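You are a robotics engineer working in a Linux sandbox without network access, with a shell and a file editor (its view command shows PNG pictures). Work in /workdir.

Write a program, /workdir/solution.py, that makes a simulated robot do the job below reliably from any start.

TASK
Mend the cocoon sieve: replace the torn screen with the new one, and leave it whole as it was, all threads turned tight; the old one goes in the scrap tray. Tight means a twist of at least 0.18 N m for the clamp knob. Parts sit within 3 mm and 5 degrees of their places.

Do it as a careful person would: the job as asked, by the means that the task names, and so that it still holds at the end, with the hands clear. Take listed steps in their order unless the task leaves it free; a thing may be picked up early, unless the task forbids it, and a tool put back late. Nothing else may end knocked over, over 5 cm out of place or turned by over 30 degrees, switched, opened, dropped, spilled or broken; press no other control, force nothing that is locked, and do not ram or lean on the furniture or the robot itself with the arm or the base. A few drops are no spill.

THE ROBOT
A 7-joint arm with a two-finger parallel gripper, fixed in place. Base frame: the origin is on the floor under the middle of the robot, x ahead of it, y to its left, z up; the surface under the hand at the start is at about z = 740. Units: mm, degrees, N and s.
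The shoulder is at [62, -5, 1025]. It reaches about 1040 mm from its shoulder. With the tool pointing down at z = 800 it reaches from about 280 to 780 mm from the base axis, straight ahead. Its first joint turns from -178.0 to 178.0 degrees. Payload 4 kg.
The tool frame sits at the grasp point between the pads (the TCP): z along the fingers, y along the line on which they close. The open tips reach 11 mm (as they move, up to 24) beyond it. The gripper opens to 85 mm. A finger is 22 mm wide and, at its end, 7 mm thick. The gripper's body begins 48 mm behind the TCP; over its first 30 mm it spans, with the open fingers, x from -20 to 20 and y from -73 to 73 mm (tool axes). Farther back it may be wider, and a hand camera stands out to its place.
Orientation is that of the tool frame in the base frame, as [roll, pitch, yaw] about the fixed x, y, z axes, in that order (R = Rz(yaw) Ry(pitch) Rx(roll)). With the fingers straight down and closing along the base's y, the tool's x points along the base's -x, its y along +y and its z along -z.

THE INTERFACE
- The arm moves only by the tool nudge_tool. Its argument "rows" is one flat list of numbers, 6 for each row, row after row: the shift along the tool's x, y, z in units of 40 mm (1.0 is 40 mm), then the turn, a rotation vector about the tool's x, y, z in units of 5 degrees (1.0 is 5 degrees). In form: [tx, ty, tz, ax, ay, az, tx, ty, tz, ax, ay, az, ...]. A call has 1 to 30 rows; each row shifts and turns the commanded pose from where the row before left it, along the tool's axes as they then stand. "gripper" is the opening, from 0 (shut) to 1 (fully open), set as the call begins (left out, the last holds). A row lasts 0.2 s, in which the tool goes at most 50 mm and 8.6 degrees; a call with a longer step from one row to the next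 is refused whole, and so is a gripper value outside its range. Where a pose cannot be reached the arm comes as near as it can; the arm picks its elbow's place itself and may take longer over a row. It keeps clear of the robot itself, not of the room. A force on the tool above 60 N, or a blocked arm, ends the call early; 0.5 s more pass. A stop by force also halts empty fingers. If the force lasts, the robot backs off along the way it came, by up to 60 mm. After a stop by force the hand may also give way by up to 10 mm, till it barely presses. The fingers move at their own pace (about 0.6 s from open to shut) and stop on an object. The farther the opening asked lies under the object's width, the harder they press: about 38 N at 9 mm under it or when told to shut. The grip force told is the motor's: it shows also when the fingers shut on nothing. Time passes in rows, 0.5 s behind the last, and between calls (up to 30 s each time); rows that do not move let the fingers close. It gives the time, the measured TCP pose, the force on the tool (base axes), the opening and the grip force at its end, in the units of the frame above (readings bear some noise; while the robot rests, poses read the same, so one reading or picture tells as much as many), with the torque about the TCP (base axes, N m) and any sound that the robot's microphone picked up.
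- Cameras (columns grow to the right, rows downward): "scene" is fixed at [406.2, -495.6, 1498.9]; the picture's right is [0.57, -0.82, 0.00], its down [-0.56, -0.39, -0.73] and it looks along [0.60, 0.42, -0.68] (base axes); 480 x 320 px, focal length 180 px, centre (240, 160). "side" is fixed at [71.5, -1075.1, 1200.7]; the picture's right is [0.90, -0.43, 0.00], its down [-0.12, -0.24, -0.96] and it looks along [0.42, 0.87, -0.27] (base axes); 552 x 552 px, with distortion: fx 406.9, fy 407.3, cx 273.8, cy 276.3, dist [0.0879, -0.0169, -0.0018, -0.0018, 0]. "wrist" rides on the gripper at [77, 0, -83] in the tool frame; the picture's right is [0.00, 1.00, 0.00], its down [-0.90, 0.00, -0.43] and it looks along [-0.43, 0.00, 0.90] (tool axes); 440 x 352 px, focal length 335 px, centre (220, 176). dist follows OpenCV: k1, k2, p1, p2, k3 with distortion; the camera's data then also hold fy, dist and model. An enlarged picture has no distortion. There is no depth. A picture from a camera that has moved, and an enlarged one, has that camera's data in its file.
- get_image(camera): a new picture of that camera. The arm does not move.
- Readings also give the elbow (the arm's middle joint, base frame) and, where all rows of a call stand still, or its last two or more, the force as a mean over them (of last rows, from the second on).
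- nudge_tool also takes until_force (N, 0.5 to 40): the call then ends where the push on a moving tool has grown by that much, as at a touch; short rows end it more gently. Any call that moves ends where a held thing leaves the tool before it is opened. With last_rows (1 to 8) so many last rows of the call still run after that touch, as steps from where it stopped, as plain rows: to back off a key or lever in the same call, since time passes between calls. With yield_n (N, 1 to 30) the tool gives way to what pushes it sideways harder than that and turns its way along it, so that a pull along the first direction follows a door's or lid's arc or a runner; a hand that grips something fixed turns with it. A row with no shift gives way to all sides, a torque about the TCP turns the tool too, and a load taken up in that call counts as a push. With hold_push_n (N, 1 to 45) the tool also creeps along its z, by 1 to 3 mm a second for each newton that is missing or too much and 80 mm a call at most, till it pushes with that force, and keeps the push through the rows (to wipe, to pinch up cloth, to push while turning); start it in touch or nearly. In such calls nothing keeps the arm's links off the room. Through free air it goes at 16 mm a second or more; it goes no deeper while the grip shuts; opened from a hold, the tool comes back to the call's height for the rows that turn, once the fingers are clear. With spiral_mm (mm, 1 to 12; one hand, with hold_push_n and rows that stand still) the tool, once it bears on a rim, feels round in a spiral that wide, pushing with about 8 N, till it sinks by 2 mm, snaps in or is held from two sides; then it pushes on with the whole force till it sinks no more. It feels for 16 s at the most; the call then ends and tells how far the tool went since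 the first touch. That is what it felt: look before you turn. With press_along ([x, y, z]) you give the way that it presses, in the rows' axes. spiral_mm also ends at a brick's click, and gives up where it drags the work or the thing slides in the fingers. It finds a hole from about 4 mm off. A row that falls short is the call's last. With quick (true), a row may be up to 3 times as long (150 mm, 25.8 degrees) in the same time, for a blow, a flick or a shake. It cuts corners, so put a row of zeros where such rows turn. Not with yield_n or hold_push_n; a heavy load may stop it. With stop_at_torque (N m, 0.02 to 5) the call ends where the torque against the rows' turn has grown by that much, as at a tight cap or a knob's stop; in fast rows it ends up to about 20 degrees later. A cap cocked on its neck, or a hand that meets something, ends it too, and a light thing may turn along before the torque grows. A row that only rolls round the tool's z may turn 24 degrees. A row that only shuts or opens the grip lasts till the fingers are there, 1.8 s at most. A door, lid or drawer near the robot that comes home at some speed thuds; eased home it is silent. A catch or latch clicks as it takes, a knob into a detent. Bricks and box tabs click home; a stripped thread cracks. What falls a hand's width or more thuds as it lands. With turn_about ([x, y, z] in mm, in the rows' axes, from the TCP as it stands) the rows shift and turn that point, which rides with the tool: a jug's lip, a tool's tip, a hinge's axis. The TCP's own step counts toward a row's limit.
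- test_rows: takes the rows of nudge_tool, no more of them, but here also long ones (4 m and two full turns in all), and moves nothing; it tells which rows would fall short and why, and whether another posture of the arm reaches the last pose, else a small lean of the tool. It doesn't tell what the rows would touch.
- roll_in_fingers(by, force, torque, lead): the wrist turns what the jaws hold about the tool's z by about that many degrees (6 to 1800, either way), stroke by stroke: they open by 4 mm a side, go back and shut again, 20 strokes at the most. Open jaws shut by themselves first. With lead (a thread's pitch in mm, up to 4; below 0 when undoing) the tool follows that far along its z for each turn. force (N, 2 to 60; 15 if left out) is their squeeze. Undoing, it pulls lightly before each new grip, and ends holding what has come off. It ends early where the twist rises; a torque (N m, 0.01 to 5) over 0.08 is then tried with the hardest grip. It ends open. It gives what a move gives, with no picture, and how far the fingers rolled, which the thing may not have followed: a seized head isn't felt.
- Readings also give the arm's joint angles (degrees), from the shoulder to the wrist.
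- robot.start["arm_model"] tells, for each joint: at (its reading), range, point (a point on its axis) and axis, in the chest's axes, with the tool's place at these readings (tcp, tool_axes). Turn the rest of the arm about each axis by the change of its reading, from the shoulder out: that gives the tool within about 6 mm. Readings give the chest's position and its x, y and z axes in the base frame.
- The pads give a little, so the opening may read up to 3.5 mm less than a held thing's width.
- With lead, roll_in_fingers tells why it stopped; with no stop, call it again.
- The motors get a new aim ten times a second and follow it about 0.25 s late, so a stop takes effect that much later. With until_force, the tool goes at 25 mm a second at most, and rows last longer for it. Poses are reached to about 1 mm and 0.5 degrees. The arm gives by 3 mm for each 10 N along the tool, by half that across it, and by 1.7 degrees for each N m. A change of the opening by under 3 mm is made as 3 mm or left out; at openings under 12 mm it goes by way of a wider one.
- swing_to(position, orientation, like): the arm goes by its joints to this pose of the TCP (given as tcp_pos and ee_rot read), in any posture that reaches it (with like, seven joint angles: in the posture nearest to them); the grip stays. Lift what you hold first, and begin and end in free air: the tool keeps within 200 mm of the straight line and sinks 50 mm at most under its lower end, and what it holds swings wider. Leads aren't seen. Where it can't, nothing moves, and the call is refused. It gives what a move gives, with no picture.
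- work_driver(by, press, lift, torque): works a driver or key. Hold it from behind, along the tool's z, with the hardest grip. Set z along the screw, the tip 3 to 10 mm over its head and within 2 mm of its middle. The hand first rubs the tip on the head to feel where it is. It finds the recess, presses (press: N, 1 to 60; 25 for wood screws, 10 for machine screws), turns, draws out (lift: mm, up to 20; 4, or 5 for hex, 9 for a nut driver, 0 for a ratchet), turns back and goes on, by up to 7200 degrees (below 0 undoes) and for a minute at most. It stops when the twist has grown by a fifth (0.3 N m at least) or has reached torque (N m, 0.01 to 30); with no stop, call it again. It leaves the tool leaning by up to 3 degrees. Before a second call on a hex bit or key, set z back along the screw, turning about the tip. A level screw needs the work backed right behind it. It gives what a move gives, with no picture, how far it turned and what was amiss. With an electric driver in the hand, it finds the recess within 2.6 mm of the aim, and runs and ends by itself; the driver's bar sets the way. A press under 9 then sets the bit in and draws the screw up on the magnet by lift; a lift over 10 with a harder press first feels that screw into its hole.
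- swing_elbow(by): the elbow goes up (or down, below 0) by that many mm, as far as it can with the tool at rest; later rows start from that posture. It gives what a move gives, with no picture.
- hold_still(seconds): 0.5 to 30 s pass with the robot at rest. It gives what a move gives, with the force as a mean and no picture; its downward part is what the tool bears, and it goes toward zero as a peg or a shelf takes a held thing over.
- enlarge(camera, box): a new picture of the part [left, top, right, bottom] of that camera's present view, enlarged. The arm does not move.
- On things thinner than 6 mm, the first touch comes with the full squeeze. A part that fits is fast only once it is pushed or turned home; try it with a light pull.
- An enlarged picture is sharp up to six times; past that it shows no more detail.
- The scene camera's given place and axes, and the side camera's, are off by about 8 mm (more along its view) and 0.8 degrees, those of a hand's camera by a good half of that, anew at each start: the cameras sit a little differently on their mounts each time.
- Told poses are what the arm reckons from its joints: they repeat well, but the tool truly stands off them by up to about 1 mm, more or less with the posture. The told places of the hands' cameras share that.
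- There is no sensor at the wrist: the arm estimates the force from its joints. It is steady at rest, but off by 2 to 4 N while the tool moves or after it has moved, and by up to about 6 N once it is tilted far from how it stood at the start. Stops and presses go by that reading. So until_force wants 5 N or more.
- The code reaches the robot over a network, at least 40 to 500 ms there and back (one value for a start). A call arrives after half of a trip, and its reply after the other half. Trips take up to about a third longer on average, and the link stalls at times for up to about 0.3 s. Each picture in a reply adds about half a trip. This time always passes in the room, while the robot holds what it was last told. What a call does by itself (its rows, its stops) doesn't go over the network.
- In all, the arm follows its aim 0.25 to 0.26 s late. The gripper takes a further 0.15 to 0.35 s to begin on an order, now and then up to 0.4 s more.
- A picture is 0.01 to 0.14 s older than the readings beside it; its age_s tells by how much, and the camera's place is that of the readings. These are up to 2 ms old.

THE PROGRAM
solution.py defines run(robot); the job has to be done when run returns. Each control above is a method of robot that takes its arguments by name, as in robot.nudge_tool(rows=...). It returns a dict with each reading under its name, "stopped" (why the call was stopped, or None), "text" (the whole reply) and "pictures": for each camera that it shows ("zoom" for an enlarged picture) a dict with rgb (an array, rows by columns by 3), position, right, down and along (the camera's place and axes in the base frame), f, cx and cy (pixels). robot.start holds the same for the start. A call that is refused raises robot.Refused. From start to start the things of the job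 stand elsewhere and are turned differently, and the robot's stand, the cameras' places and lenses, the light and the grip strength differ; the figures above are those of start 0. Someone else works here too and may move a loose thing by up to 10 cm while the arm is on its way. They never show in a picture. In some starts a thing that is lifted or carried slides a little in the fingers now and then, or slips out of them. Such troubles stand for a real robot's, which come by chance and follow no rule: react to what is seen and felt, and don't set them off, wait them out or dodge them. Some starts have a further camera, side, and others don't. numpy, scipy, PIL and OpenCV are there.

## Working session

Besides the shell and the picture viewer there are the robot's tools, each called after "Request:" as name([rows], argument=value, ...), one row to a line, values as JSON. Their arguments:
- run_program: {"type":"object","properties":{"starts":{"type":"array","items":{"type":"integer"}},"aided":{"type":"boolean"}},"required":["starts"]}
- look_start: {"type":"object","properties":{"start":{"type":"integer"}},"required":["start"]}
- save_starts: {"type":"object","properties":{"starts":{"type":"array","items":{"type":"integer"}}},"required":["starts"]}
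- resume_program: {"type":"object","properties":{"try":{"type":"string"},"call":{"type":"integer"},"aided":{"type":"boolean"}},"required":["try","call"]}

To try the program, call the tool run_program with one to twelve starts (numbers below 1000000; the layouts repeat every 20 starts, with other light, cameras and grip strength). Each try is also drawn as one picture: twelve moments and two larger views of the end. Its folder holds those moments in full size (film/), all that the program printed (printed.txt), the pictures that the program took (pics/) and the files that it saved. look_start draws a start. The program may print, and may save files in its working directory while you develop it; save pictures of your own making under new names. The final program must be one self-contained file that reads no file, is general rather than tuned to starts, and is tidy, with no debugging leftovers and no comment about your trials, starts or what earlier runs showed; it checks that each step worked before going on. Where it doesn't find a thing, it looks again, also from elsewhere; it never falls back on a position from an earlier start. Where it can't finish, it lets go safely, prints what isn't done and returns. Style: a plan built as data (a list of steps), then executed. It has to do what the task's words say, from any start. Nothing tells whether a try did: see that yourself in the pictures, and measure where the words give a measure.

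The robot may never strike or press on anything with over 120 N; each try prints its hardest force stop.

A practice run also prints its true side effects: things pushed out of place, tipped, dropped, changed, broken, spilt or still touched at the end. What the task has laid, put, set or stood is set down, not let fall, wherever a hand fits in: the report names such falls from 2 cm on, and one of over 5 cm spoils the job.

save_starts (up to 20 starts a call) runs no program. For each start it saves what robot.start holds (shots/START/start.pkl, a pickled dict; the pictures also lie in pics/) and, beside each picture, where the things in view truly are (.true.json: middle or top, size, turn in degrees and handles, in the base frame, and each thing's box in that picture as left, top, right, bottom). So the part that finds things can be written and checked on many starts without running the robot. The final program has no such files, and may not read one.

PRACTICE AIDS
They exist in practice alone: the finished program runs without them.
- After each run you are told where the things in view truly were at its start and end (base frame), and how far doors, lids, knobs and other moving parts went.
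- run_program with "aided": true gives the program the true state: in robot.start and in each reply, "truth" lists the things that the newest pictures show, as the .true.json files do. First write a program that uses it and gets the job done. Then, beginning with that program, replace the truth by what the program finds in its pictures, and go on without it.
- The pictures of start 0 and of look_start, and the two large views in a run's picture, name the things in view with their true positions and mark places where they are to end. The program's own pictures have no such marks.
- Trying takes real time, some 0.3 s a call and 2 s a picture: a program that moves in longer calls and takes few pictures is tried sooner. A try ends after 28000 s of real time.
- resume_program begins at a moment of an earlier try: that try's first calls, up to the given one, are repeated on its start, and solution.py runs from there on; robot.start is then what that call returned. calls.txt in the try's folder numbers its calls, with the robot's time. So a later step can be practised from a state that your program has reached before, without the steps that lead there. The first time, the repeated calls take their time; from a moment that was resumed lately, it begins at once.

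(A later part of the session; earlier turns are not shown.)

```bash
cd /workdir; wc runs/007_*/log.txt; cut -c1-260 runs/007_start0/log.txt | head -70
```

```text
   96  2382 13971 runs/007_start0/log.txt
   96  2438 14349 runs/007_start5/log.txt
  192  4820 28320 total
==== step 0 after call 0 find_things []
#1 t4.6 travel<survey<find_things  {'gripper': 85, 'n': 20, 'sum': [-84.3, 16.5, -78.1, -22.0, 16.0, 155.9]} [430.7, 149.4, 1150.7] [-179.8, -15.9, 21.9] F [0.2, 1.4, -0.5] M [-0.14, -0.04, -0.07] w 85.2 J [24, 0, 2, 90, 0, 75, 0]  
#2 pic0 look<survey<find_things  TRUTH sieve pan 373.0 46.0 809.0 -151.0 0; new screen 642.0 -361.0 751.0 -86.0 0; green screen 373.0 46.0 817.0 -151.0 0; yellow screen 373.0 46.0 839.0 -151.0 0; clamp frame 373.0 46.0 858.0 -151.0 0; clamp knob 454.0 92.0 873
#3 t7.6 travel<survey<find_things  {'gripper': 85, 'n': 7, 'sum': [-13.1, 278.5, -3.5, -11.2, 0.2, 38.4]} [441.3, -122.2, 1150.1] [179.9, -16.4, -17.9] F [-0.2, 0.5, 0.3] M [-0.07, 0.01, -0.07] w 85.2 J [3, -1, 21, 90, 0, 74, 0]  
#4 pic1 look<survey<find_things  
#5 t10.2 travel<survey<find_things  {'gripper': 85, 'n': 8, 'sum': [-11.9, 280.7, -3.0, -11.1, -0.4, 38.5]} [272.1, -339.8, 1150.4] [-180.0, -16.0, -58.0] F [0.3, 0.0, 0.9] M [0.04, 0.03, -0.04] w 85.2 J [-18, -1, 40, 90, 1, 74, 0]  
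#6 pic2 look<survey<find_things  
#7 t12.6 travel<survey<find_things  {'gripper': 85, 'n': 7, 'sum': [216.4, -93.9, 97.4, 4.3, 19.0, -9.0]} [488.4, -475.9, 1149.6] [179.7, -34.8, -48.0] F [-0.6, -0.6, 2.3] M [0.25, -0.06, 0.03] w 85.2 J [-23, 23, 40, 73, -23, 55, 15]  
#8 pic3 look<survey<find_things  
#9 t16.1 travel<survey<find_things  {'gripper': 85, 'n': 8, 'sum': [-7.8, -312.6, -6.9, 16.3, 0.3, -23.0]} [659.7, -220.0, 1151.0] [-179.9, -35.2, -19.8] F [-0.3, 1.3, -0.2] M [-0.22, -0.11, -0.07] w 85.2 J [0, 22, 32, 73, -19, 54, 13]  
#10 pic4 look<survey<find_things  
#11 t18.5 travel<survey<find_things  {'gripper': 85, 'n': 8, 'sum': [-6.6, -313.9, -3.1, 15.9, -0.2, -22.7]} [693.7, 89.2, 1149.1] [179.8, -35.1, 7.8] F [1.3, 0.7, 0.8] M [-0.07, 0.12, 0.13] w 85.2 J [23, 21, 23, 73, -13, 53, 8]  
#12 pic5 look<survey<find_things  TRUTH scrap tray 626.0 6.0 757.0 -99.0 0
      spot sieve [372.  51. 881.] yaw 30.00 tilt [0. 0.] s 0.76
      spot new screen [ 645. -357.  762.] yaw 93.00 tilt [0. 0.] s 0.81
      spot scrap tray [627.   9. 775.] yaw 81.00 tilt [0. 0.] s 0.79
==== step 1 after call 12 touch_table []
#13 t30.9 travel<touch_table  {'gripper': 0, 'n': 17, 'sum': [-394.7, -215.7, 232.1, 9.5, -35.1, -29.6]} [294.6, 156.1, 790.1] [-179.8, 0.1, 39.6] F [-0.8, -0.8, 0.3] M [0.18, -0.2, 0.08] w 0.0 J [37, 27, 5, 136, -8, 17, 15]  
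#14 t32.7 touch_table  {'until_force': 6.0, 'n': 6, 'sum': [-0.5, -0.3, 22.1, -0.2, 0.1, 0.3]} [294.1, 156.3, 767.9] [-179.9, 0.2, 39.1] F [0.2, 0.2, 0.6] M [0.06, -0.08, 0.04] w 0.0 J [36, 31, 4, 137, -10, 12, 15]  
#15 t34.6 touch_table  {'until_force': 6.0, 'n': 29, 'sum': [-0.2, 0.2, 28.9, -0.1, 0.2, -0.2]} [293.7, 156.1, 763.8] [-179.9, 0.2, 39.1] F [-0.3, 0.1, 0.7] M [0.05, -0.14, 0.06] w 0.0 J [36, 32, 3, 137, -10, 11, 16] STOP stopped in row 6: the force on the too
==== step 2 after call 15 calibrate []
#16 t40.5 travel<calibrate  {'gripper': 85, 'n': 26, 'sum': [100.1, 29.8, -252.2, 0.2, 0.4, 164.8]} [364.9, 42.9, 1016.1] [-179.6, -0.1, -125.8] F [-0.6, 1.2, -0.6] M [-0.08, -0.14, 0.05] w 85.2 J [31, 2, 24, 111, 0, 67, -133]  
#17 pic6 look<calibrate  
      spot clamp frame [376.   43.  865.8] yaw 30.00 tilt [0. 0.] s 0.62
      fit clamp frame [376.42  44.73 860.99] yaw 28.90 tilt [-0.21  0.01] q 0.84
#18 t43.9 travel<calibrate  {'gripper': 85, 'n': 12, 'sum': [-11.5, -1.5, 45.3, -0.3, -0.4, -90.1]} [365.4, 56.3, 970.6] [-179.7, 0.2, -35.2] F [-0.9, -0.4, -0.2] M [0.13, -0.21, 0.1] w 85.2 J [26, 5, 18, 116, -2, 59, -42]  
#19 pic7 look<calibrate  
      spot clamp frame [374.   49.  865.8] yaw 30.00 tilt [0. 0.] s 0.54
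      fit clamp frame [373.29  50.59 861.35] yaw 28.90 tilt [ 0.03 -0.09] q 0.85
#20 t47.3 travel<calibrate  {'gripper': 85, 'n': 12, 'sum': [11.3, -1.5, -45.2, -0.5, -0.1, -89.5]} [377.9, 58.6, 1016.8] [180.0, -0.1, 54.1] F [-0.7, -0.8, -0.1] M [0.22, -0.24, -0.04] w 85.2 J [20, 4, 11, 108, -1, 68, 45]  
#21 pic8 look<calibrate  
      spot clamp frame [368.   49.  865.8] yaw 30.00 tilt [0. 0.] s 0.56
      fit clamp frame [367.84  47.8  861.07] yaw 28.85 tilt [0.28 0.16] q 0.72
#22 t50.8 travel<calibrate  {'gripper': 85, 'n': 12, 'sum': [-11.0, -0.5, 46.0, 0.1, -0.1, -90.2]} [378.3, 45.8, 969.7] [180.0, 0.0, 144.3] F [0.0, 1.1, 1.0] M [-0.04, -0.03, -0.03] w 85.2 J [11, 7, 4, 114, -1, 59, 137]  
#23 pic9 look<calibrate  
      spot clamp frame [370.   43.  865.8] yaw 30.00 tilt [0. 0.] s 0.54
      fit clamp frame [370.72  41.85 860.93] yaw 28.99 tilt [0.18 0.01] q 0.71
      calibrate [372.07  46.26 865.78] yaw 28.98 tilt [0. 0.] mount [ 3.74  0.46 -4.84 -0.08  0.14 -0.01]
==== step 3 after call 23 unscrew ['first clamp knob']
#24 t58.6 travel<unscrew  {'gripper': 44, 'n': 30, 'sum': [28.4, -0.4, 20.2, 0.0, 0.0, 236.1]} [439.5, 82.2, 949.5] [179.7, -0.2, -91.9] F [-0.3, -0.8, 0.4] M [0.16, -0.1, -0.01] w 44.9 J [43, 20, 41, 106, -15, 60, -88]  
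#25 t60.8 travel<unscrew  {'gripper': 44, 'n': 8, 'sum': [-14.0, -8.0, 17.7, 0.0, 0.0, 55.1]} [453.3, 91.3, 931.7] [-179.9, -0.4, -146.8] F [-0.9, 0.2, 0.5] M [0.07, -0.17, 0.04] w 44.9 J [50, 26, 53, 106, -24, 60, -135]  
#26 pic10 look<unscrew  
      spot first clamp knob [451.42  91.31 880.8 ] yaw 0.00 tilt [0. 0.] s 0.95
      fit first clamp knob [453.12  91.8  880.32] yaw 0.00 tilt [-0.    0.01] q 1.00
#27 t61.9 close_on<unscrew  {'n': 1, 'sum': [-0.3, 0.6, 20.4, -0.1, -0.4, 0.1]} [453.8, 91.9, 911.8] [-179.9, 0.1, -147.3] F [-0.3, 0.5, 0.3] M [-0.02, -0.13, -0.06] w 44.9 J [49, 28, 51, 108, -26, 57, -134]  
#28 t64.0 close_on<unscrew  {'until_force': 6.0, 'n': 7, 'sum': [0.6, 0.3, 20.5, -0.1, 0.1, -0.4]} [452.9, 92.2, 891.0] [-179.9, 0.2, -146.7] F [-0.3, 0.4, 0.7] M [0.08, -0.07, 0.06] w 44.9 J [48, 30, 50, 110, -28, 54, -132]  
#29 t65.9 close_on<unscrew  {'gripper': 0, 'n': 1, 'sum': [0.0, 0.0, 0.0, 0.0, 0.0, 0.0]} [453.7, 91.3, 891.6] [-179.7, 0.2, -146.8] F [1.2, -1.8, 0.9] M [0.05, -0.12, 0.04] w 27.9 J [48, 30, 50, 110, -28, 54, -132]  
#30 t71.0 unscrew  {'n': 14, 'sum': [0.0, 0.0, -0.9, 0.0, 0.0, -320.0]} [452.7, 93.4, 892.0] [179.8, 0.2, 173.3] F [-2.2, 0.5, 0.4] M [0.06, -0.28, 0.04] w 27.6 J [-33, 57, -86, 107, 59, 78, 104]  
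#31 t72.3 unscrew  {'gripper': 40, 'n': 1, 'sum': [0.0, 0.0, 0.0, 0.0, 0.0, 0.0]} [453.5, 92.4, 892.0] [179.8, 0.3, 173.3] F [-0.6, -0.1, 0.2] M [0.07, -0.2, 0.01] w 40.4 J [-33, 57, -86, 107, 59, 78, 104]  
#32 t77.8 unscrew  {'n': 14, 'sum': [0.0, 0.0, 0.0, 0.0, 0.0, 320.0]} [452.2, 91.7, 892.5] [179.9, 0.3, -146.9] F [0.3, -0.2, 1.9] M [0.17, -0.02, 0.02] w 40.4 J [63, 56, 94, 110, -58, 82, -101]  
#33 t79.1 unscrew  {'gripper': 0, 'n': 1, 'sum': [0.0, 0.0, 0.0, 0.0, 0.0, 0.0]} [452.1, 92.4, 891.7] [179.8, 0.3, -146.8] F [-0.8, 1.1, 1.7] M [0.21, 0.0, 0.03] w 26.8 J [63, 57, 93, 110, -58, 82, -101]  
#34 t83.9 unscrew  {'n': 14, 'sum': [0.0, 0.0, -0.9, 0.0, 0.0, -320.0]} [452.9, 91.2, 892.4] [179.8, 0.4, 173.3] F [-0.5, -0.6, 0.7] M [0.05, -0.18, 0.04] w 26.8 J [-33, 53, -83, 107, 56, 74, 106]  
#35 t85.1 unscrew  {'gripper': 40, 'n': 1, 'sum': [0.0, 0.0, 0.0, 0.0, 0.0, 0.0]} [452.3, 92.1, 892.6] [179.9, 0.4, 173.2] F [-0.1, -0.2, 0.3] M [0.07, -0.19, 0.09] w 40.0 J [-33, 53, -83, 107, 56, 74, 106]  
#36 t89.9 unscrew  {'n': 14, 'sum': [0.0, 0.0, 0.0, 0.0, 0.0, 320.0]} [452.0, 91.9, 892.9] [-179.9, 0.1, -147.0] F [-1.3, 0.0, -0.3] M [0.01, -0.39, 0.05] w 40.0 J [63, 59, 96, 110, -59, 84, -100]  
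#37 t91.1 unscrew  {'gripper': 0, 'n': 1, 'sum': [0.0, 0.0, 0.0, 0.0, 0.0, 0.0]} [452.9, 90.6, 893.1] [-179.9, 0.1, -146.9] F [0.6, -1.7, 1.3] M [0.12, -0.25, 0.1] w 27.6 J [63, 59, 96, 110, -59, 84, -100]  
#38 t95.9 unscrew  {'n': 14, 'sum': [0.0, 0.0, -0.9, 0.0, 0.0, -320.0]} [452.5, 91.5, 893.8] [179.6, 0.2, 173.4] F [-1.3, 1.8, 0.4] M [0.02, -0.21, 0.01] w 27.6 J [-33, 55, -85, 107, 57, 76, 106]  
#39 t97.2 unscrew  {'gripper': 40, 'n': 1, 'sum': [0.0, 0.0, 0.0, 0.0, 0.0, 0.0]} [452.6, 91.5, 893.9] [179.6, 0.2, 173.4] F [-1.2, 1.0, 0.6] M [-0.02, -0.23, 0.06] w 40.4 J [-33, 55, -85, 107, 57, 76, 106]  
#40 t101.9 unscrew  {'n': 14, 'sum': [0.0, 0.0, 0.0, 0.0, 0.0, 320.0]} [452.6, 91.7, 894.1] [-179.7, 0.2, -147.0] F [-1.1, -1.0, 0.9] M [0.11, -0.23, -0.08] w 40.4 J [63, 53, 90, 110, -55, 78, -104]  
#41 t103.2 unscrew  {'gripper': 0, 'n': 1, 'sum': [0.0, 0.0, 0.0, 0.0, 0.0, 0.0]} [453.4, 90.6, 894.2] [-179.7, 0.2, -146.9] F [0.5, -2.5, 1.2] M [0.18, -0.28, -0.01] w 27.6 J [63, 53, 90, 110, -55, 78, -104]  
#42 t108.0 unscrew  {'n': 14, 'sum': [0.0, 0.0, -0.9, 0.0, 0.0, -320.0]} [452.8, 92.2, 894.6] [179.7, 0.2, 173.3] F [0.0, 2.0, 0.6] M [0.07, -0.3, -0.08] w 27.6 J [-33, 53, -83, 106, 56, 75, 107]  
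#43 t109.2 unscrew  {'gripper': 40, 'n': 1, 'sum': [0.0, 0.0, 0.0, 0.0, 0.0, 0.0]} [451.8, 91.7, 894.8] [179.7, 0.2, 173.3] F [-0.9, 0.6, 0.7] M [0.02, -0.26, -0.09] w 40.4 J [-33, 53, -83, 107, 56, 75, 107]  
#44 t114.0 unscrew  {'n': 14, 'sum': [0.0, 0.0, 0.0, 0.0, 0.0, 320.0]} [452.9, 91.5, 894.9] [-179.7, 0.2, -146.8] F [-0.8, 0.1, 1.0] M [0.09, -0.19, 0.14] w 40.4 J [63, 55, 93, 110, -56, 81, -102]  
#45 t115.2 unscrew  {'gripper': 0, 'n': 1, 'sum': [0.0, 0.0, 0.0, 0.0, 0.0, 0.0]} [452.8, 91.2, 894.7] [180.0, 0.3, -146.7] F [0.3, -0.7, 1.4] M [0.13, -0.19, 0.11] w 26.8 J [63, 55, 92, 110, -56, 81, -102]  
#46 t120.1 unscrew  {'n': 14, 'sum': [0.0, 0.0, -0.9, 0.0, 0.0, -320.0]} [452.8, 91.6, 895.5] [179.7, 0.3, 173.4] F [-0.7, 2.0, 0.5] M [-0.02, -0.26, 0.12] w 26.8 J [-33, 55, -86, 106, 57, 77, 105]  
#47 t121.4 unscrew  {'gripper': 40, 'n': 1, 'sum': [0.0, 0.0, 0.0, 0.0, 0.0, 0.0]} [452.9, 91.6, 895.6] [179.8, 0.3, 173.5] F [-1.4, 0.2, 0.5] M [-0.06, -0.36, 0.12] w 40.0 J [-33, 55, -85, 106, 57, 77, 105]  
#48 t126.2 unscrew  {'n': 14, 'sum': [0.0, 0.0, 0.0, 0.0, 0.0, 320.0]} [452.3, 91.9, 896.0] [-179.9, 0.1, -146.8] F [-2.1, 0.2, 0.7] M [0.08, -0.3, 0.08] w 40.0 J [63, 59, 96, 110, -59, 85, -100]  
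#49 t127.6 unscrew  {'gripper': 0, 'n': 1, 'sum': [0.0, 0.0, 0.0, 0.0, 0.0, 0.0]} [453.1, 90.9, 895.9] [-180.0, 0.1, -146.7] F [0.2, -2.0, 1.9] M [0.04, -0.31, -0.01] w 27.6 J [63, 59, 96, 110, -59, 85, -100]  
#50 t132.4 unscrew  {'n': 14, 'sum': [0.0, 0.0, -0.9, 0.0, 0.0, -320.0]} [452.5, 91.6, 896.4] [179.8, 0.2, 173.1] F [0.0, -0.2, 0.2] M [0.02, -0.11, 0.07] w 27.6 J [-33, 60, -91, 106, 61, 83, 101]  
#51 t133.6 unscrew  {'gripper': 40, 'n': 1, 'sum': [0.0, 0.0, 0.0, 0.0, 0.0, 0.0]} [452.5, 91.6, 896.5] [179.8, 0.2, 173.1] F [-0.4, 0.3, 0.5] M [0.01, -0.09, 0.08] w 40.4 J [-33, 60, -91, 106, 61, 83, 101]  
#52 t138.3 unscrew  {'n': 14, 'sum': [0.0, 0.0, 0.0, 0.0, 0.0, 320.0]} [452.7, 91.4, 896.6] [-179.8, 0.3, -147.0] F [-0.5, -1.3, 0.5] M [0.27, -0.14, -0.06] w 40.4 J [63, 59, 96, 110, -59, 85, -100]  
```

```bash
cd /workdir; ls; ls src dev runs; wc -l src/*.py dev/*.py; cat src/a_head.py src/b_parts.py
```

```text
dev
m_scene0.png
m_scene1.png
m_side0.png
m_side1.png
mont.py
pics
runs
shots
solution.py
src
start0
summ.py
v.png
dev:
base.py
build.py
geo1.py
show.py
t1.py
t2.py
tail.py
tail_survey.py
x1.py

runs:
002_start0
003_start0
004_start0
005_start0
005_start13
005_start18
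005_start3
005_start5
005_start9
006_start1
006_start10
006_start11
006_start12
006_start13
006_start14
006_start16
006_start18
006_start2
006_start7
007_start0
007_start5

src:
a_head.py
b_parts.py
c_eye.py
d_arm.py
e_job.py
   67 src/a_head.py
   82 src/b_parts.py
  192 src/c_eye.py
  131 src/d_arm.py
  315 src/e_job.py
   58 dev/base.py
   12 dev/build.py
   21 dev/geo1.py
   14 dev/show.py
   37 dev/t1.py
   26 dev/t2.py
   84 dev/tail.py
   13 dev/tail_survey.py
   17 dev/x1.py
 1069 total
"""Mend the cocoon sieve: swap its torn screen for the new one and clamp it up again.

Lengths are in mm and angles in degrees. Poses are 4 x 4 matrices in the base frame.
A part's own frame sits in the middle of its top face, with x along its length.
"""
from dataclasses import dataclass
from typing import Callable

import cv2
import numpy as np
from scipy.optimize import least_squares
from scipy.spatial.transform import Rotation

inv = np.linalg.inv
norm = np.linalg.norm


class Trouble(Exception):
    """A step did not work."""


# ---------------------------------------------------------------- geometry

def shift(x=0.0, y=0.0, z=0.0):
    pose = np.eye(4)
    pose[:3, 3] = x, y, z
    return pose


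def turn(axis, angle):
    pose = np.eye(4)
    pose[:3, :3] = Rotation.from_euler(axis, angle, degrees=True).as_matrix()
    return pose


def flat(x, y, z, yaw):
    return shift(x, y, z) @ turn("z", yaw)


def nudged(change):
    """The pose for a shift and a rotation vector."""
    pose = shift(*change[:3])
    pose[:3, :3] = Rotation.from_rotvec(change[3:], degrees=True).as_matrix()
    return pose


def change_of(pose):
    """The shift and the rotation vector of a pose."""
    return np.r_[pose[:3, 3], Rotation.from_matrix(pose[:3, :3]).as_rotvec(degrees=True)]


def carry(pose, points):
    return np.asarray(points, float) @ pose[:3, :3].T + pose[:3, 3]


def yaw_of(pose):
    return np.degrees(np.arctan2(pose[1, 0], pose[0, 0]))


def wrap(angle, period=360.0):
    return (angle + period / 2) % period - period / 2


def grid(*axes):
    return np.stack(np.meshgrid(*axes, indexing="ij"), -1)


# ---------------------------------------------------------------- the parts

TABLE = 740.0
BODY_X, BODY_Y, WALL = 80.0, 55.0, 8.0      # half length, half width and wall of a screen
LUG_X, LUG_Y = 104.0, 14.0
STUD_X, HOLE_R = 93.0, 3.6
STUD_R, STUD_TOP = 3.0, 138.0               # heights count from the table
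PAN_TOP, PLATE_X, PLATE_Y, PLATE_TOP = 44.0, 107.0, 59.0, 4.0
KNOB_R = 14.0
TRAY_X, TRAY_Y, TRAY_FLOOR = 135.0, 85.0, 4.0


def line(start, end, spacing=3.0):
    """Rows of x, y and the normal to the right of the way along a straight edge."""
    start, way = np.array(start, float), np.subtract(end, start)
    length = norm(way)
    along = np.linspace(1.5, length - 1.5, max(2, int(length / spacing)))[:, None]
    return np.c_[start + along * way / length, np.tile([way[1], -way[0]] / length, (len(along), 1))]


def circle(x, radius, count, outward=1.0):
    angle = np.linspace(0, 2 * np.pi, count, endpoint=False)
    ray = np.c_[np.cos(angle), np.sin(angle)]
    return np.c_[radius * ray + [x, 0], outward * ray]


def both_ends(*edges):
    half = np.vstack(edges)
    return np.vstack([half, -half])


def box_edges(x, y, corner):
    return both_ends(line((x, corner - y), (x, y - corner)), line((x - corner, y), (corner - x, y)))


def ring_edges():
    x, y, corner = BODY_X - WALL, BODY_Y - WALL, 6.0
    return both_ends(
        line((BODY_X - corner, BODY_Y), (corner - BODY_X, BODY_Y)),
        line((BODY_X, corner - BODY_Y), (BODY_X, -LUG_Y), 2), line((BODY_X, LUG_Y), (BODY_X, BODY_Y - corner), 2),
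        line((BODY_X, -LUG_Y), (LUG_X, -LUG_Y), 2), line((LUG_X, LUG_Y), (BODY_X, LUG_Y), 2),
        line((LUG_X, -LUG_Y), (LUG_X, LUG_Y), 2), circle(STUD_X, HOLE_R, 12, -1.0),
        line((-x, y), (x, y)), line((x, y), (x, -y), 2))


@dataclass(frozen=True, eq=False)
class Part:
    name: str
    height: float
    tint: Callable          # how much a colour is the part's own, with the table as (1, 1, 1)
    contrast: float         # the least by which its tint stands out from what is round it
    edges: np.ndarray
    half: tuple


def ring(name, height, tint, contrast):
    return Part(name, height, tint, contrast, ring_edges(), (LUG_X, BODY_Y))


def knob(name):
    return Part(name, 15.0, red, 0.2, circle(0, KNOB_R, 48), (KNOB_R, KNOB_R))


def red(r, g, b):
    return r - np.maximum(g, b)


def dark(r, g, b):
    return 1 - np.minimum((r + g + b) / 3, 1.1)


FRAME = ring("clamp frame", 16.0, lambda r, g, b: np.minimum(np.minimum(r, g), b), 0.12)
YELLOW = ring("yellow screen", 22.0, lambda r, g, b: np.minimum(r, g) - b, 0.15)
GREEN = ring("green screen", 22.0, lambda r, g, b: g - np.maximum(r, b), 0.1)
TORN = ring("torn screen", 22.0, lambda r, g, b: b - r, 0.1)
NEW = ring("new screen", 22.0, lambda r, g, b: b - r, 0.15)
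KNOBS = knob("first clamp knob"), knob("second clamp knob")
TRAY = Part("scrap tray", 35.0, dark, 0.2, box_edges(TRAY_X, TRAY_Y, 15), (TRAY_X, TRAY_Y))
KNOB_PAIR = Part("sieve", 15.0, red, 0.3, both_ends(circle(STUD_X, KNOB_R, 32)), (PLATE_X, PLATE_Y))
SCREENS = TORN, GREEN, YELLOW, FRAME        # as they are stacked, from the pan up
```

```bash
cd /workdir; cat src/c_eye.py src/d_arm.py
```

```text
# ---------------------------------------------------------------- seeing

MOUNT = shift(77.0, 0.0, -82.6) @ turn("y", -25.5) @ turn("z", 90)     # the wrist camera, as told


def tip_reach(opening):
    """How far the finger tips stand beyond the TCP."""
    return np.interp(opening, [0, 25, 45, 65, 85], [24.0, 23.5, 21.5, 17.5, 11.0])


class View:
    """A picture of the wrist camera, with the pose of the tool that it was taken from."""

    def __init__(self, eye, picture, opening):
        self.eye, self.opening = eye, opening
        self.rgb = np.asarray(picture["rgb"], np.float32)
        self.focal, self.centre = picture["f"], np.array([picture["cx"], picture["cy"]]) - 0.5
        told = shift(*picture["position"])
        told[:3, :3] = Rotation.from_matrix(np.c_[picture["right"], picture["down"], picture["along"]]).as_matrix()
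        self.tool = told @ inv(MOUNT)
        self.mask_fingers()

    def mask_fingers(self):
        self.open = np.ones(self.rgb.shape[:2], np.uint8)
        gap, tip = self.opening / 2 - 3, tip_reach(self.opening) + 4
        finger = np.array([(x, y, z) for x in (-15, 15) for y, z in
                           ((gap, tip), (gap + 14, tip), (gap + 28, -12), (gap, -30))])
        knuckle = np.array([(x, y, z) for x in (-20, 20) for y, z in
                            ((gap, -15), (gap + 30, -15), (76, -48), (0, -48))])
        for side in (-1, 1):
            for piece in (finger, knuckle):
                self.cover(carry(self.tool, piece * [1, side, 1]))

    @property
    def camera(self):
        return self.tool @ self.eye.mount

    def project(self, points, camera=None):
        local = carry(inv(self.camera if camera is None else camera), points)
        return self.centre + self.focal * local[..., :2] / np.maximum(local[..., 2:], 5.0)

    def cover(self, corners):
        """Rule out what lies behind a convex body."""
        hull = cv2.convexHull(np.clip(self.project(corners), -2e4, 2e4).astype(np.int32))
        cv2.fillConvexPoly(self.open, hull, 0)

    def colours(self):
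        return self.rgb / self.eye.table_colour

    def tint(self, part):
        return part.tint(*np.moveaxis(self.colours(), -1, 0)).astype(np.float32)

    def sample(self, image, pixels):
        """The image at these pixels, and which of them can be seen."""
        pixels = np.clip(pixels, -1e4, 1e4).astype(np.float32)
        return (cv2.remap(image, pixels, None, cv2.INTER_LINEAR, borderMode=cv2.BORDER_REPLICATE),
                cv2.remap(self.open, pixels, None, cv2.INTER_NEAREST) > 0)


@dataclass
class Edges:
    """Points of a part's outline, and where a view shows them."""
    view: View
    points: np.ndarray
    pixels: np.ndarray
    normals: np.ndarray
    weights: np.ndarray     # how much each point says about the part's x and y
    sought: np.ndarray      # the same, summed over all points in view

    def misses(self, pose, camera=None):
        shown = self.view.project(carry(pose, self.points), camera)
        return np.sum((shown - self.pixels) * self.normals, 1)


def trace(view, image, pose, points, outward, span, least):
    """Seek the steepest fall of the image across each point's edge, within span pixels."""
    at = view.project(carry(pose, points))
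    tangent = view.project(carry(pose, points + np.cross([0, 0, 1], outward))) - at
    tangent /= norm(tangent, axis=1, keepdims=True) + 1e-9
    normal = tangent[:, ::-1] * [1, -1]
    normal *= np.sign(np.sum(normal * (view.project(carry(pose, points + outward)) - at), 1))[:, None]
    steps = np.arange(-np.ceil(span) - 1.5, np.ceil(span) + 1.6, 0.5)
    profile, seen = 0, True
    for aside in (-1, 0, 1):
        values, shown = view.sample(image, (at + aside * tangent)[:, None] + steps[:, None] * normal[:, None])
        profile, seen = profile + values / 3, seen & shown.all(1)
    fall, steps = profile[:, :-4] - profile[:, 4:], steps[2:-2]
    best = 1 + np.argmax((fall * (1 - 0.4 * (steps / (span + 0.5)) ** 2))[:, 1:-1], 1)
    before, peak, after = (fall[np.arange(len(best)), best + k] for k in (-1, 0, 1))
    offset = steps[best] + 0.25 * np.clip((after - before) / np.maximum(2 * peak - before - after, 1e-6), -1, 1)
    good = seen & (peak > least)
    weights = outward[:, :2] ** 2
    return Edges(view, points[good], (at + offset[:, None] * normal)[good], normal[good],
                 weights[good], weights[seen].sum(0))


def trace_top(view, part, pose, span):
    """Trace the edges of a part's top face, but for those that a sliver of its side blurs."""
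    points, outward = (np.pad(half, ((0, 0), (0, 1))) for half in np.hsplit(part.edges, 2))
    ray = carry(inv(pose), view.camera[:3, 3]) - points
    side = np.sum(ray * outward, 1) * part.height * view.focal / np.sum(ray * ray, 1)
    clear = (side < 0.5) | (side > min(span, 3) + 1)
    return trace(view, view.tint(part), pose, points[clear], outward[clear], span, 0.25 * part.contrast)


def softened(misses, scale=0.5):
    """Residuals whose squares sum to a loss that shrugs off outliers."""
    return np.sign(misses) * np.sqrt(np.log1p((misses / scale) ** 2))


class Eye:
    """Finds parts in wrist pictures."""

    def __init__(self):
        self.mount = MOUNT
        self.table_colour = np.full(3, 150, np.float32)

    def plan_view(self, views, image_of, places, height):
        """The pictures laid onto a level plane: the mean image at these places, and where it is known."""
        points = np.dstack([places, np.full(places.shape[:2], height)])
        total, weight = 0, 0
        for view in views:
            values, seen = view.sample(image_of(view), view.project(points))
            share = seen / np.sum((points - view.camera[:3, 3]) ** 2, -1) ** 3 * 1e16
            total, weight = total + np.atleast_3d(values) * share[..., None], weight + share
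        return np.squeeze(total / np.maximum(weight, 1e-9)[..., None]), weight > 0

    def spot(self, part, views, height, places, yaws, allowed=True):
        """Search these places and yaws. Returns the best pose and the share of its outline that shows."""
        cell = places[1, 0, 0] - places[0, 0, 0]
        image, known = self.plan_view(views, lambda view: view.tint(part), places, height)
        image = cv2.GaussianBlur(image.astype(np.float32), (0, 0), 1.5 / cell)
        known = cv2.erode(known.astype(np.uint8), np.ones((5, 5), np.uint8))
        slope = [known * 6 / cell * one for one in np.gradient(image)]
        middle = int(norm(part.half) / cell) + 2
        best = -1.0, None
        for yaw in yaws:
            axes = turn("z", yaw)[:2, :2]
            cells = tuple(np.round(part.edges[:, :2] @ axes.T / cell).astype(int).T + middle)
            score = 0
            for axis, normals in zip(axes.T, part.edges[:, 2:].T):
                outline = np.zeros((2 * middle + 1,) * 2, np.float32)
                np.add.at(outline, cells, -normals / abs(part.edges[:, 2:]).sum())
                step = np.clip((axis[0] * slope[0] + axis[1] * slope[1]) / part.contrast, -1, 1)
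                score = score + cv2.filter2D(step.astype(np.float32), -1, outline, borderType=cv2.BORDER_CONSTANT)
            score = cv2.GaussianBlur(score, (0, 0), 0.7) * allowed
            if score.max() > best[0]:
                best = score.max(), flat(*places[np.unravel_index(score.argmax(), score.shape)], height, yaw)
        return best[1], best[0]

    def fit(self, part, views, pose, give, spans=(7, 4, 2, 1.5), tracer=trace_top):
        """Refine a pose by the edges. give is how far it may be off in each of its six ways.

        Returns the pose and the share of the outline in view that agrees with it,
        lengthwise or across, whichever is less.
        """
        change = np.zeros(6)
        for span in spans:
            found = [tracer(view, part, pose @ nudged(change * give), span) for view in views]

            def residuals(trial):
                placed = pose @ nudged(trial * give)
                return np.concatenate([softened(edges.misses(placed), span / 3) for edges in found] + [trial])

            change = least_squares(residuals, change, x_scale=1 / np.maximum(give, 0.05), max_nfev=15).x
        pose = pose @ nudged(change * give)
        agreeing = sum(edges.weights[abs(edges.misses(pose)) < 1.0].sum(0) for edges in found)
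        return pose, min(agreeing / np.maximum(sum(edges.sought for edges in found), 12))

    def calibrate(self, views, poses, height):
        """Work out the camera's true mount from views all round the clamp frame.

        poses holds the frame's pose as each view shows it alone. Returns its true pose.
        """
        give = np.r_[5, 5, 5, 0.5, 0.5, 0.5, 20, 20, 0.3, 0, 0, 5, np.tile([0.3, 0.3, 0.3, 0.04, 0.04, 0.04], len(views))]
        first = flat(*poses[0][:2, 3], height, yaw_of(poses[0]))
        found = [trace_top(view, FRAME, pose, 1.5) for view, pose in zip(views, poses)]

        def residuals(trial):
            mount, frame, *slack = map(nudged, (trial * give).reshape(-1, 6))
            return np.concatenate([
                softened(edges.misses(first @ frame, edges.view.tool @ play @ MOUNT @ mount), scale) * 0.6
                for edges, play in zip(found, slack)] + [trial])

        change = np.zeros(len(give))
        for scale in (30.0, 3.0, 0.5):
            change = least_squares(residuals, change, max_nfev=25).x
        mount, frame = (change * give).reshape(-1, 6)[:2]
        self.mount = MOUNT @ nudged(mount)
        return first @ nudged(frame)


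# ---------------------------------------------------------------- moving

DOWN = turn("x", 180)       # fingers down, with the camera toward the heading


def hand(position, heading, lean=0.0):
    """A pose of the tool. A lean swings the finger tips toward the camera's side."""
    return flat(*position, heading) @ DOWN @ turn("y", lean)


def heading_of(tool):
    return np.degrees(np.arctan2(tool[0, 1], -tool[1, 1]))


class Arm:
    """Moves the tool to poses of the base frame."""

    def __init__(self, robot):
        self.robot = robot
        self.reading = robot.start
        model = robot.start["arm_model"]
        base, shoulder, _, elbow, _, wrist, _ = np.array(model["point"])
        self.shoulder = np.r_[base[:2], shoulder[2]] + robot.start["chest position"]
        self.stretch = norm(elbow - shoulder) + norm(wrist - elbow)
        self.hand_length = norm(model["tcp"] - wrist)

    @property
    def pose(self):
        pose = turn("xyz", self.reading["ee_rot"])
        pose[:3, 3] = self.reading["tcp_pos"]
        return pose

    @property
    def opening(self):
        return self.reading["width"]

    def polar(self, point):
        """Distance and bearing of a point from the first joint's axis."""
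        x, y = point[:2] - self.shoulder[:2]
        return np.hypot(x, y), np.degrees(np.arctan2(y, x))

    def point(self, distance, bearing, height):
        return carry(flat(*self.shoulder[:2], height, bearing), [distance, 0, 0])

    def wrist_roll(self, tool):
        """The last joint's angle at this pose, with the elbow up."""
        return wrap(heading_of(tool) - self.polar(tool[:3, 3])[1])

    def spare_reach(self, tool):
        """How far the wrist is from where the arm is fully stretched or too tightly folded."""
        wrist = carry(tool, [0, 0, -self.hand_length])
        return min(self.stretch - norm(wrist - self.shoulder), self.polar(wrist)[0] - 150)

    def call(self, name, **arguments):
        self.reading = getattr(self.robot, name)(**arguments)
        return self.reading["stopped"]

    def way(self, goals, step):
        """Poses from here through the goals, round the base and within the range of the wrist."""
        stations = []
        for tool in (self.pose, *goals):
            upright = hand(tool[:3, 3], heading_of(tool))
            stations.append(np.r_[self.polar(tool[:3, 3]), tool[2, 3], self.wrist_roll(tool),
                                  change_of(inv(upright) @ tool)[3:]])
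        here, last_joint = stations[0], self.reading["joint angles"][6]
        here[3] = last_joint + wrap(here[3] - last_joint)
        poses = [self.pose]
        for station in stations[1:]:
            change = station - here
            if abs(wrap(change[3])) < 10:
                change[3] = wrap(change[3])
            length = norm([change[0], np.radians(change[1]) * max(here[0], station[0]), change[2]])
            count = int(max(1, np.ceil(length / step), np.ceil(norm([change[1] + change[3], *change[4:]]) / 8)))
            poses += [hand(self.point(*at[:3]), at[1] + at[3]) @ nudged(np.r_[0, 0, 0, at[4:]])
                      for at in here + np.linspace(0, 1, count + 1)[1:, None] * change]
            here = here + change
        return poses

    def send(self, steps, **options):
        """Run steps of the tool, in mm and degrees. Returns why the arm stopped early, if it did."""
        rows = np.array(steps, float) / [40, 40, 40, 5, 5, 5]
        for first in range(0, len(rows), 30):
            if stopped := self.call("nudge_tool", rows=rows[first:first + 30].ravel().tolist(), **options):
                return stopped
        return None

    def try_go(self, *goals, step=40.0, **options):
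        at, *poses = self.way(goals, step)
        steps = []
        for pose in poses:      # the arm takes tenths, so what is rounded off goes into the next step
            steps.append(np.round(change_of(inv(at) @ pose), 1))
            at = at @ nudged(steps[-1])
        return self.send(steps, **options)

    def go(self, *goals, **options):
        if stopped := self.try_go(*goals, **options):
            raise Trouble(f"the arm was stopped ({stopped})")
        if norm(self.pose[:3, 3] - goals[-1][:3, 3]) > 6:
            raise Trouble("the arm fell short of its goal")

    def feel(self, goal, step=3.0, force=6.0, **options):
        """Go slowly until something is met. Returns how much of the way was left."""
        met = self.try_go(goal, step=step, until_force=force, **options)
        return norm(self.pose[:3, 3] - goal[:3, 3]) if met else 0.0

    def raised(self, tool, height):
        """The pose lifted to this height, and drawn in if it were out of reach there."""
        tool = shift(0, 0, max(0.0, height - tool[2, 3])) @ tool
        distance, bearing = self.polar(tool[:3, 3])
        inward = shift(*(self.point(-5, bearing, 0) - self.point(0, bearing, 0)))
        while distance > 500 and self.spare_reach(tool) < 6:
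            tool, distance = inward @ tool, distance - 5
        return tool

    def travel(self, goal, height, **options):
        """Go up to this height, across, and down to the goal."""
        goals = [self.raised(self.pose, height), self.raised(goal, height), goal]
        before = [self.pose] + goals
        self.go(*[one for one, last in zip(goals[:2], before) if norm(one - last) > 2 and norm(one - goal) > 2],
                goal, **options)

    def grip(self, opening):
        self.send([np.zeros(6)], gripper=opening / 85)
        return self.opening

    def roll(self, angle, advance=0.0, per_row=23.0, **options):
        """Turn about the tool's z while going along it."""
        share = np.linspace(0, 1, int(np.ceil(abs(angle) / per_row)) + 1)[:, None]
        return self.send(np.diff(np.round(share * [0, 0, advance, 0, 0, angle], 1), axis=0), **options)
```

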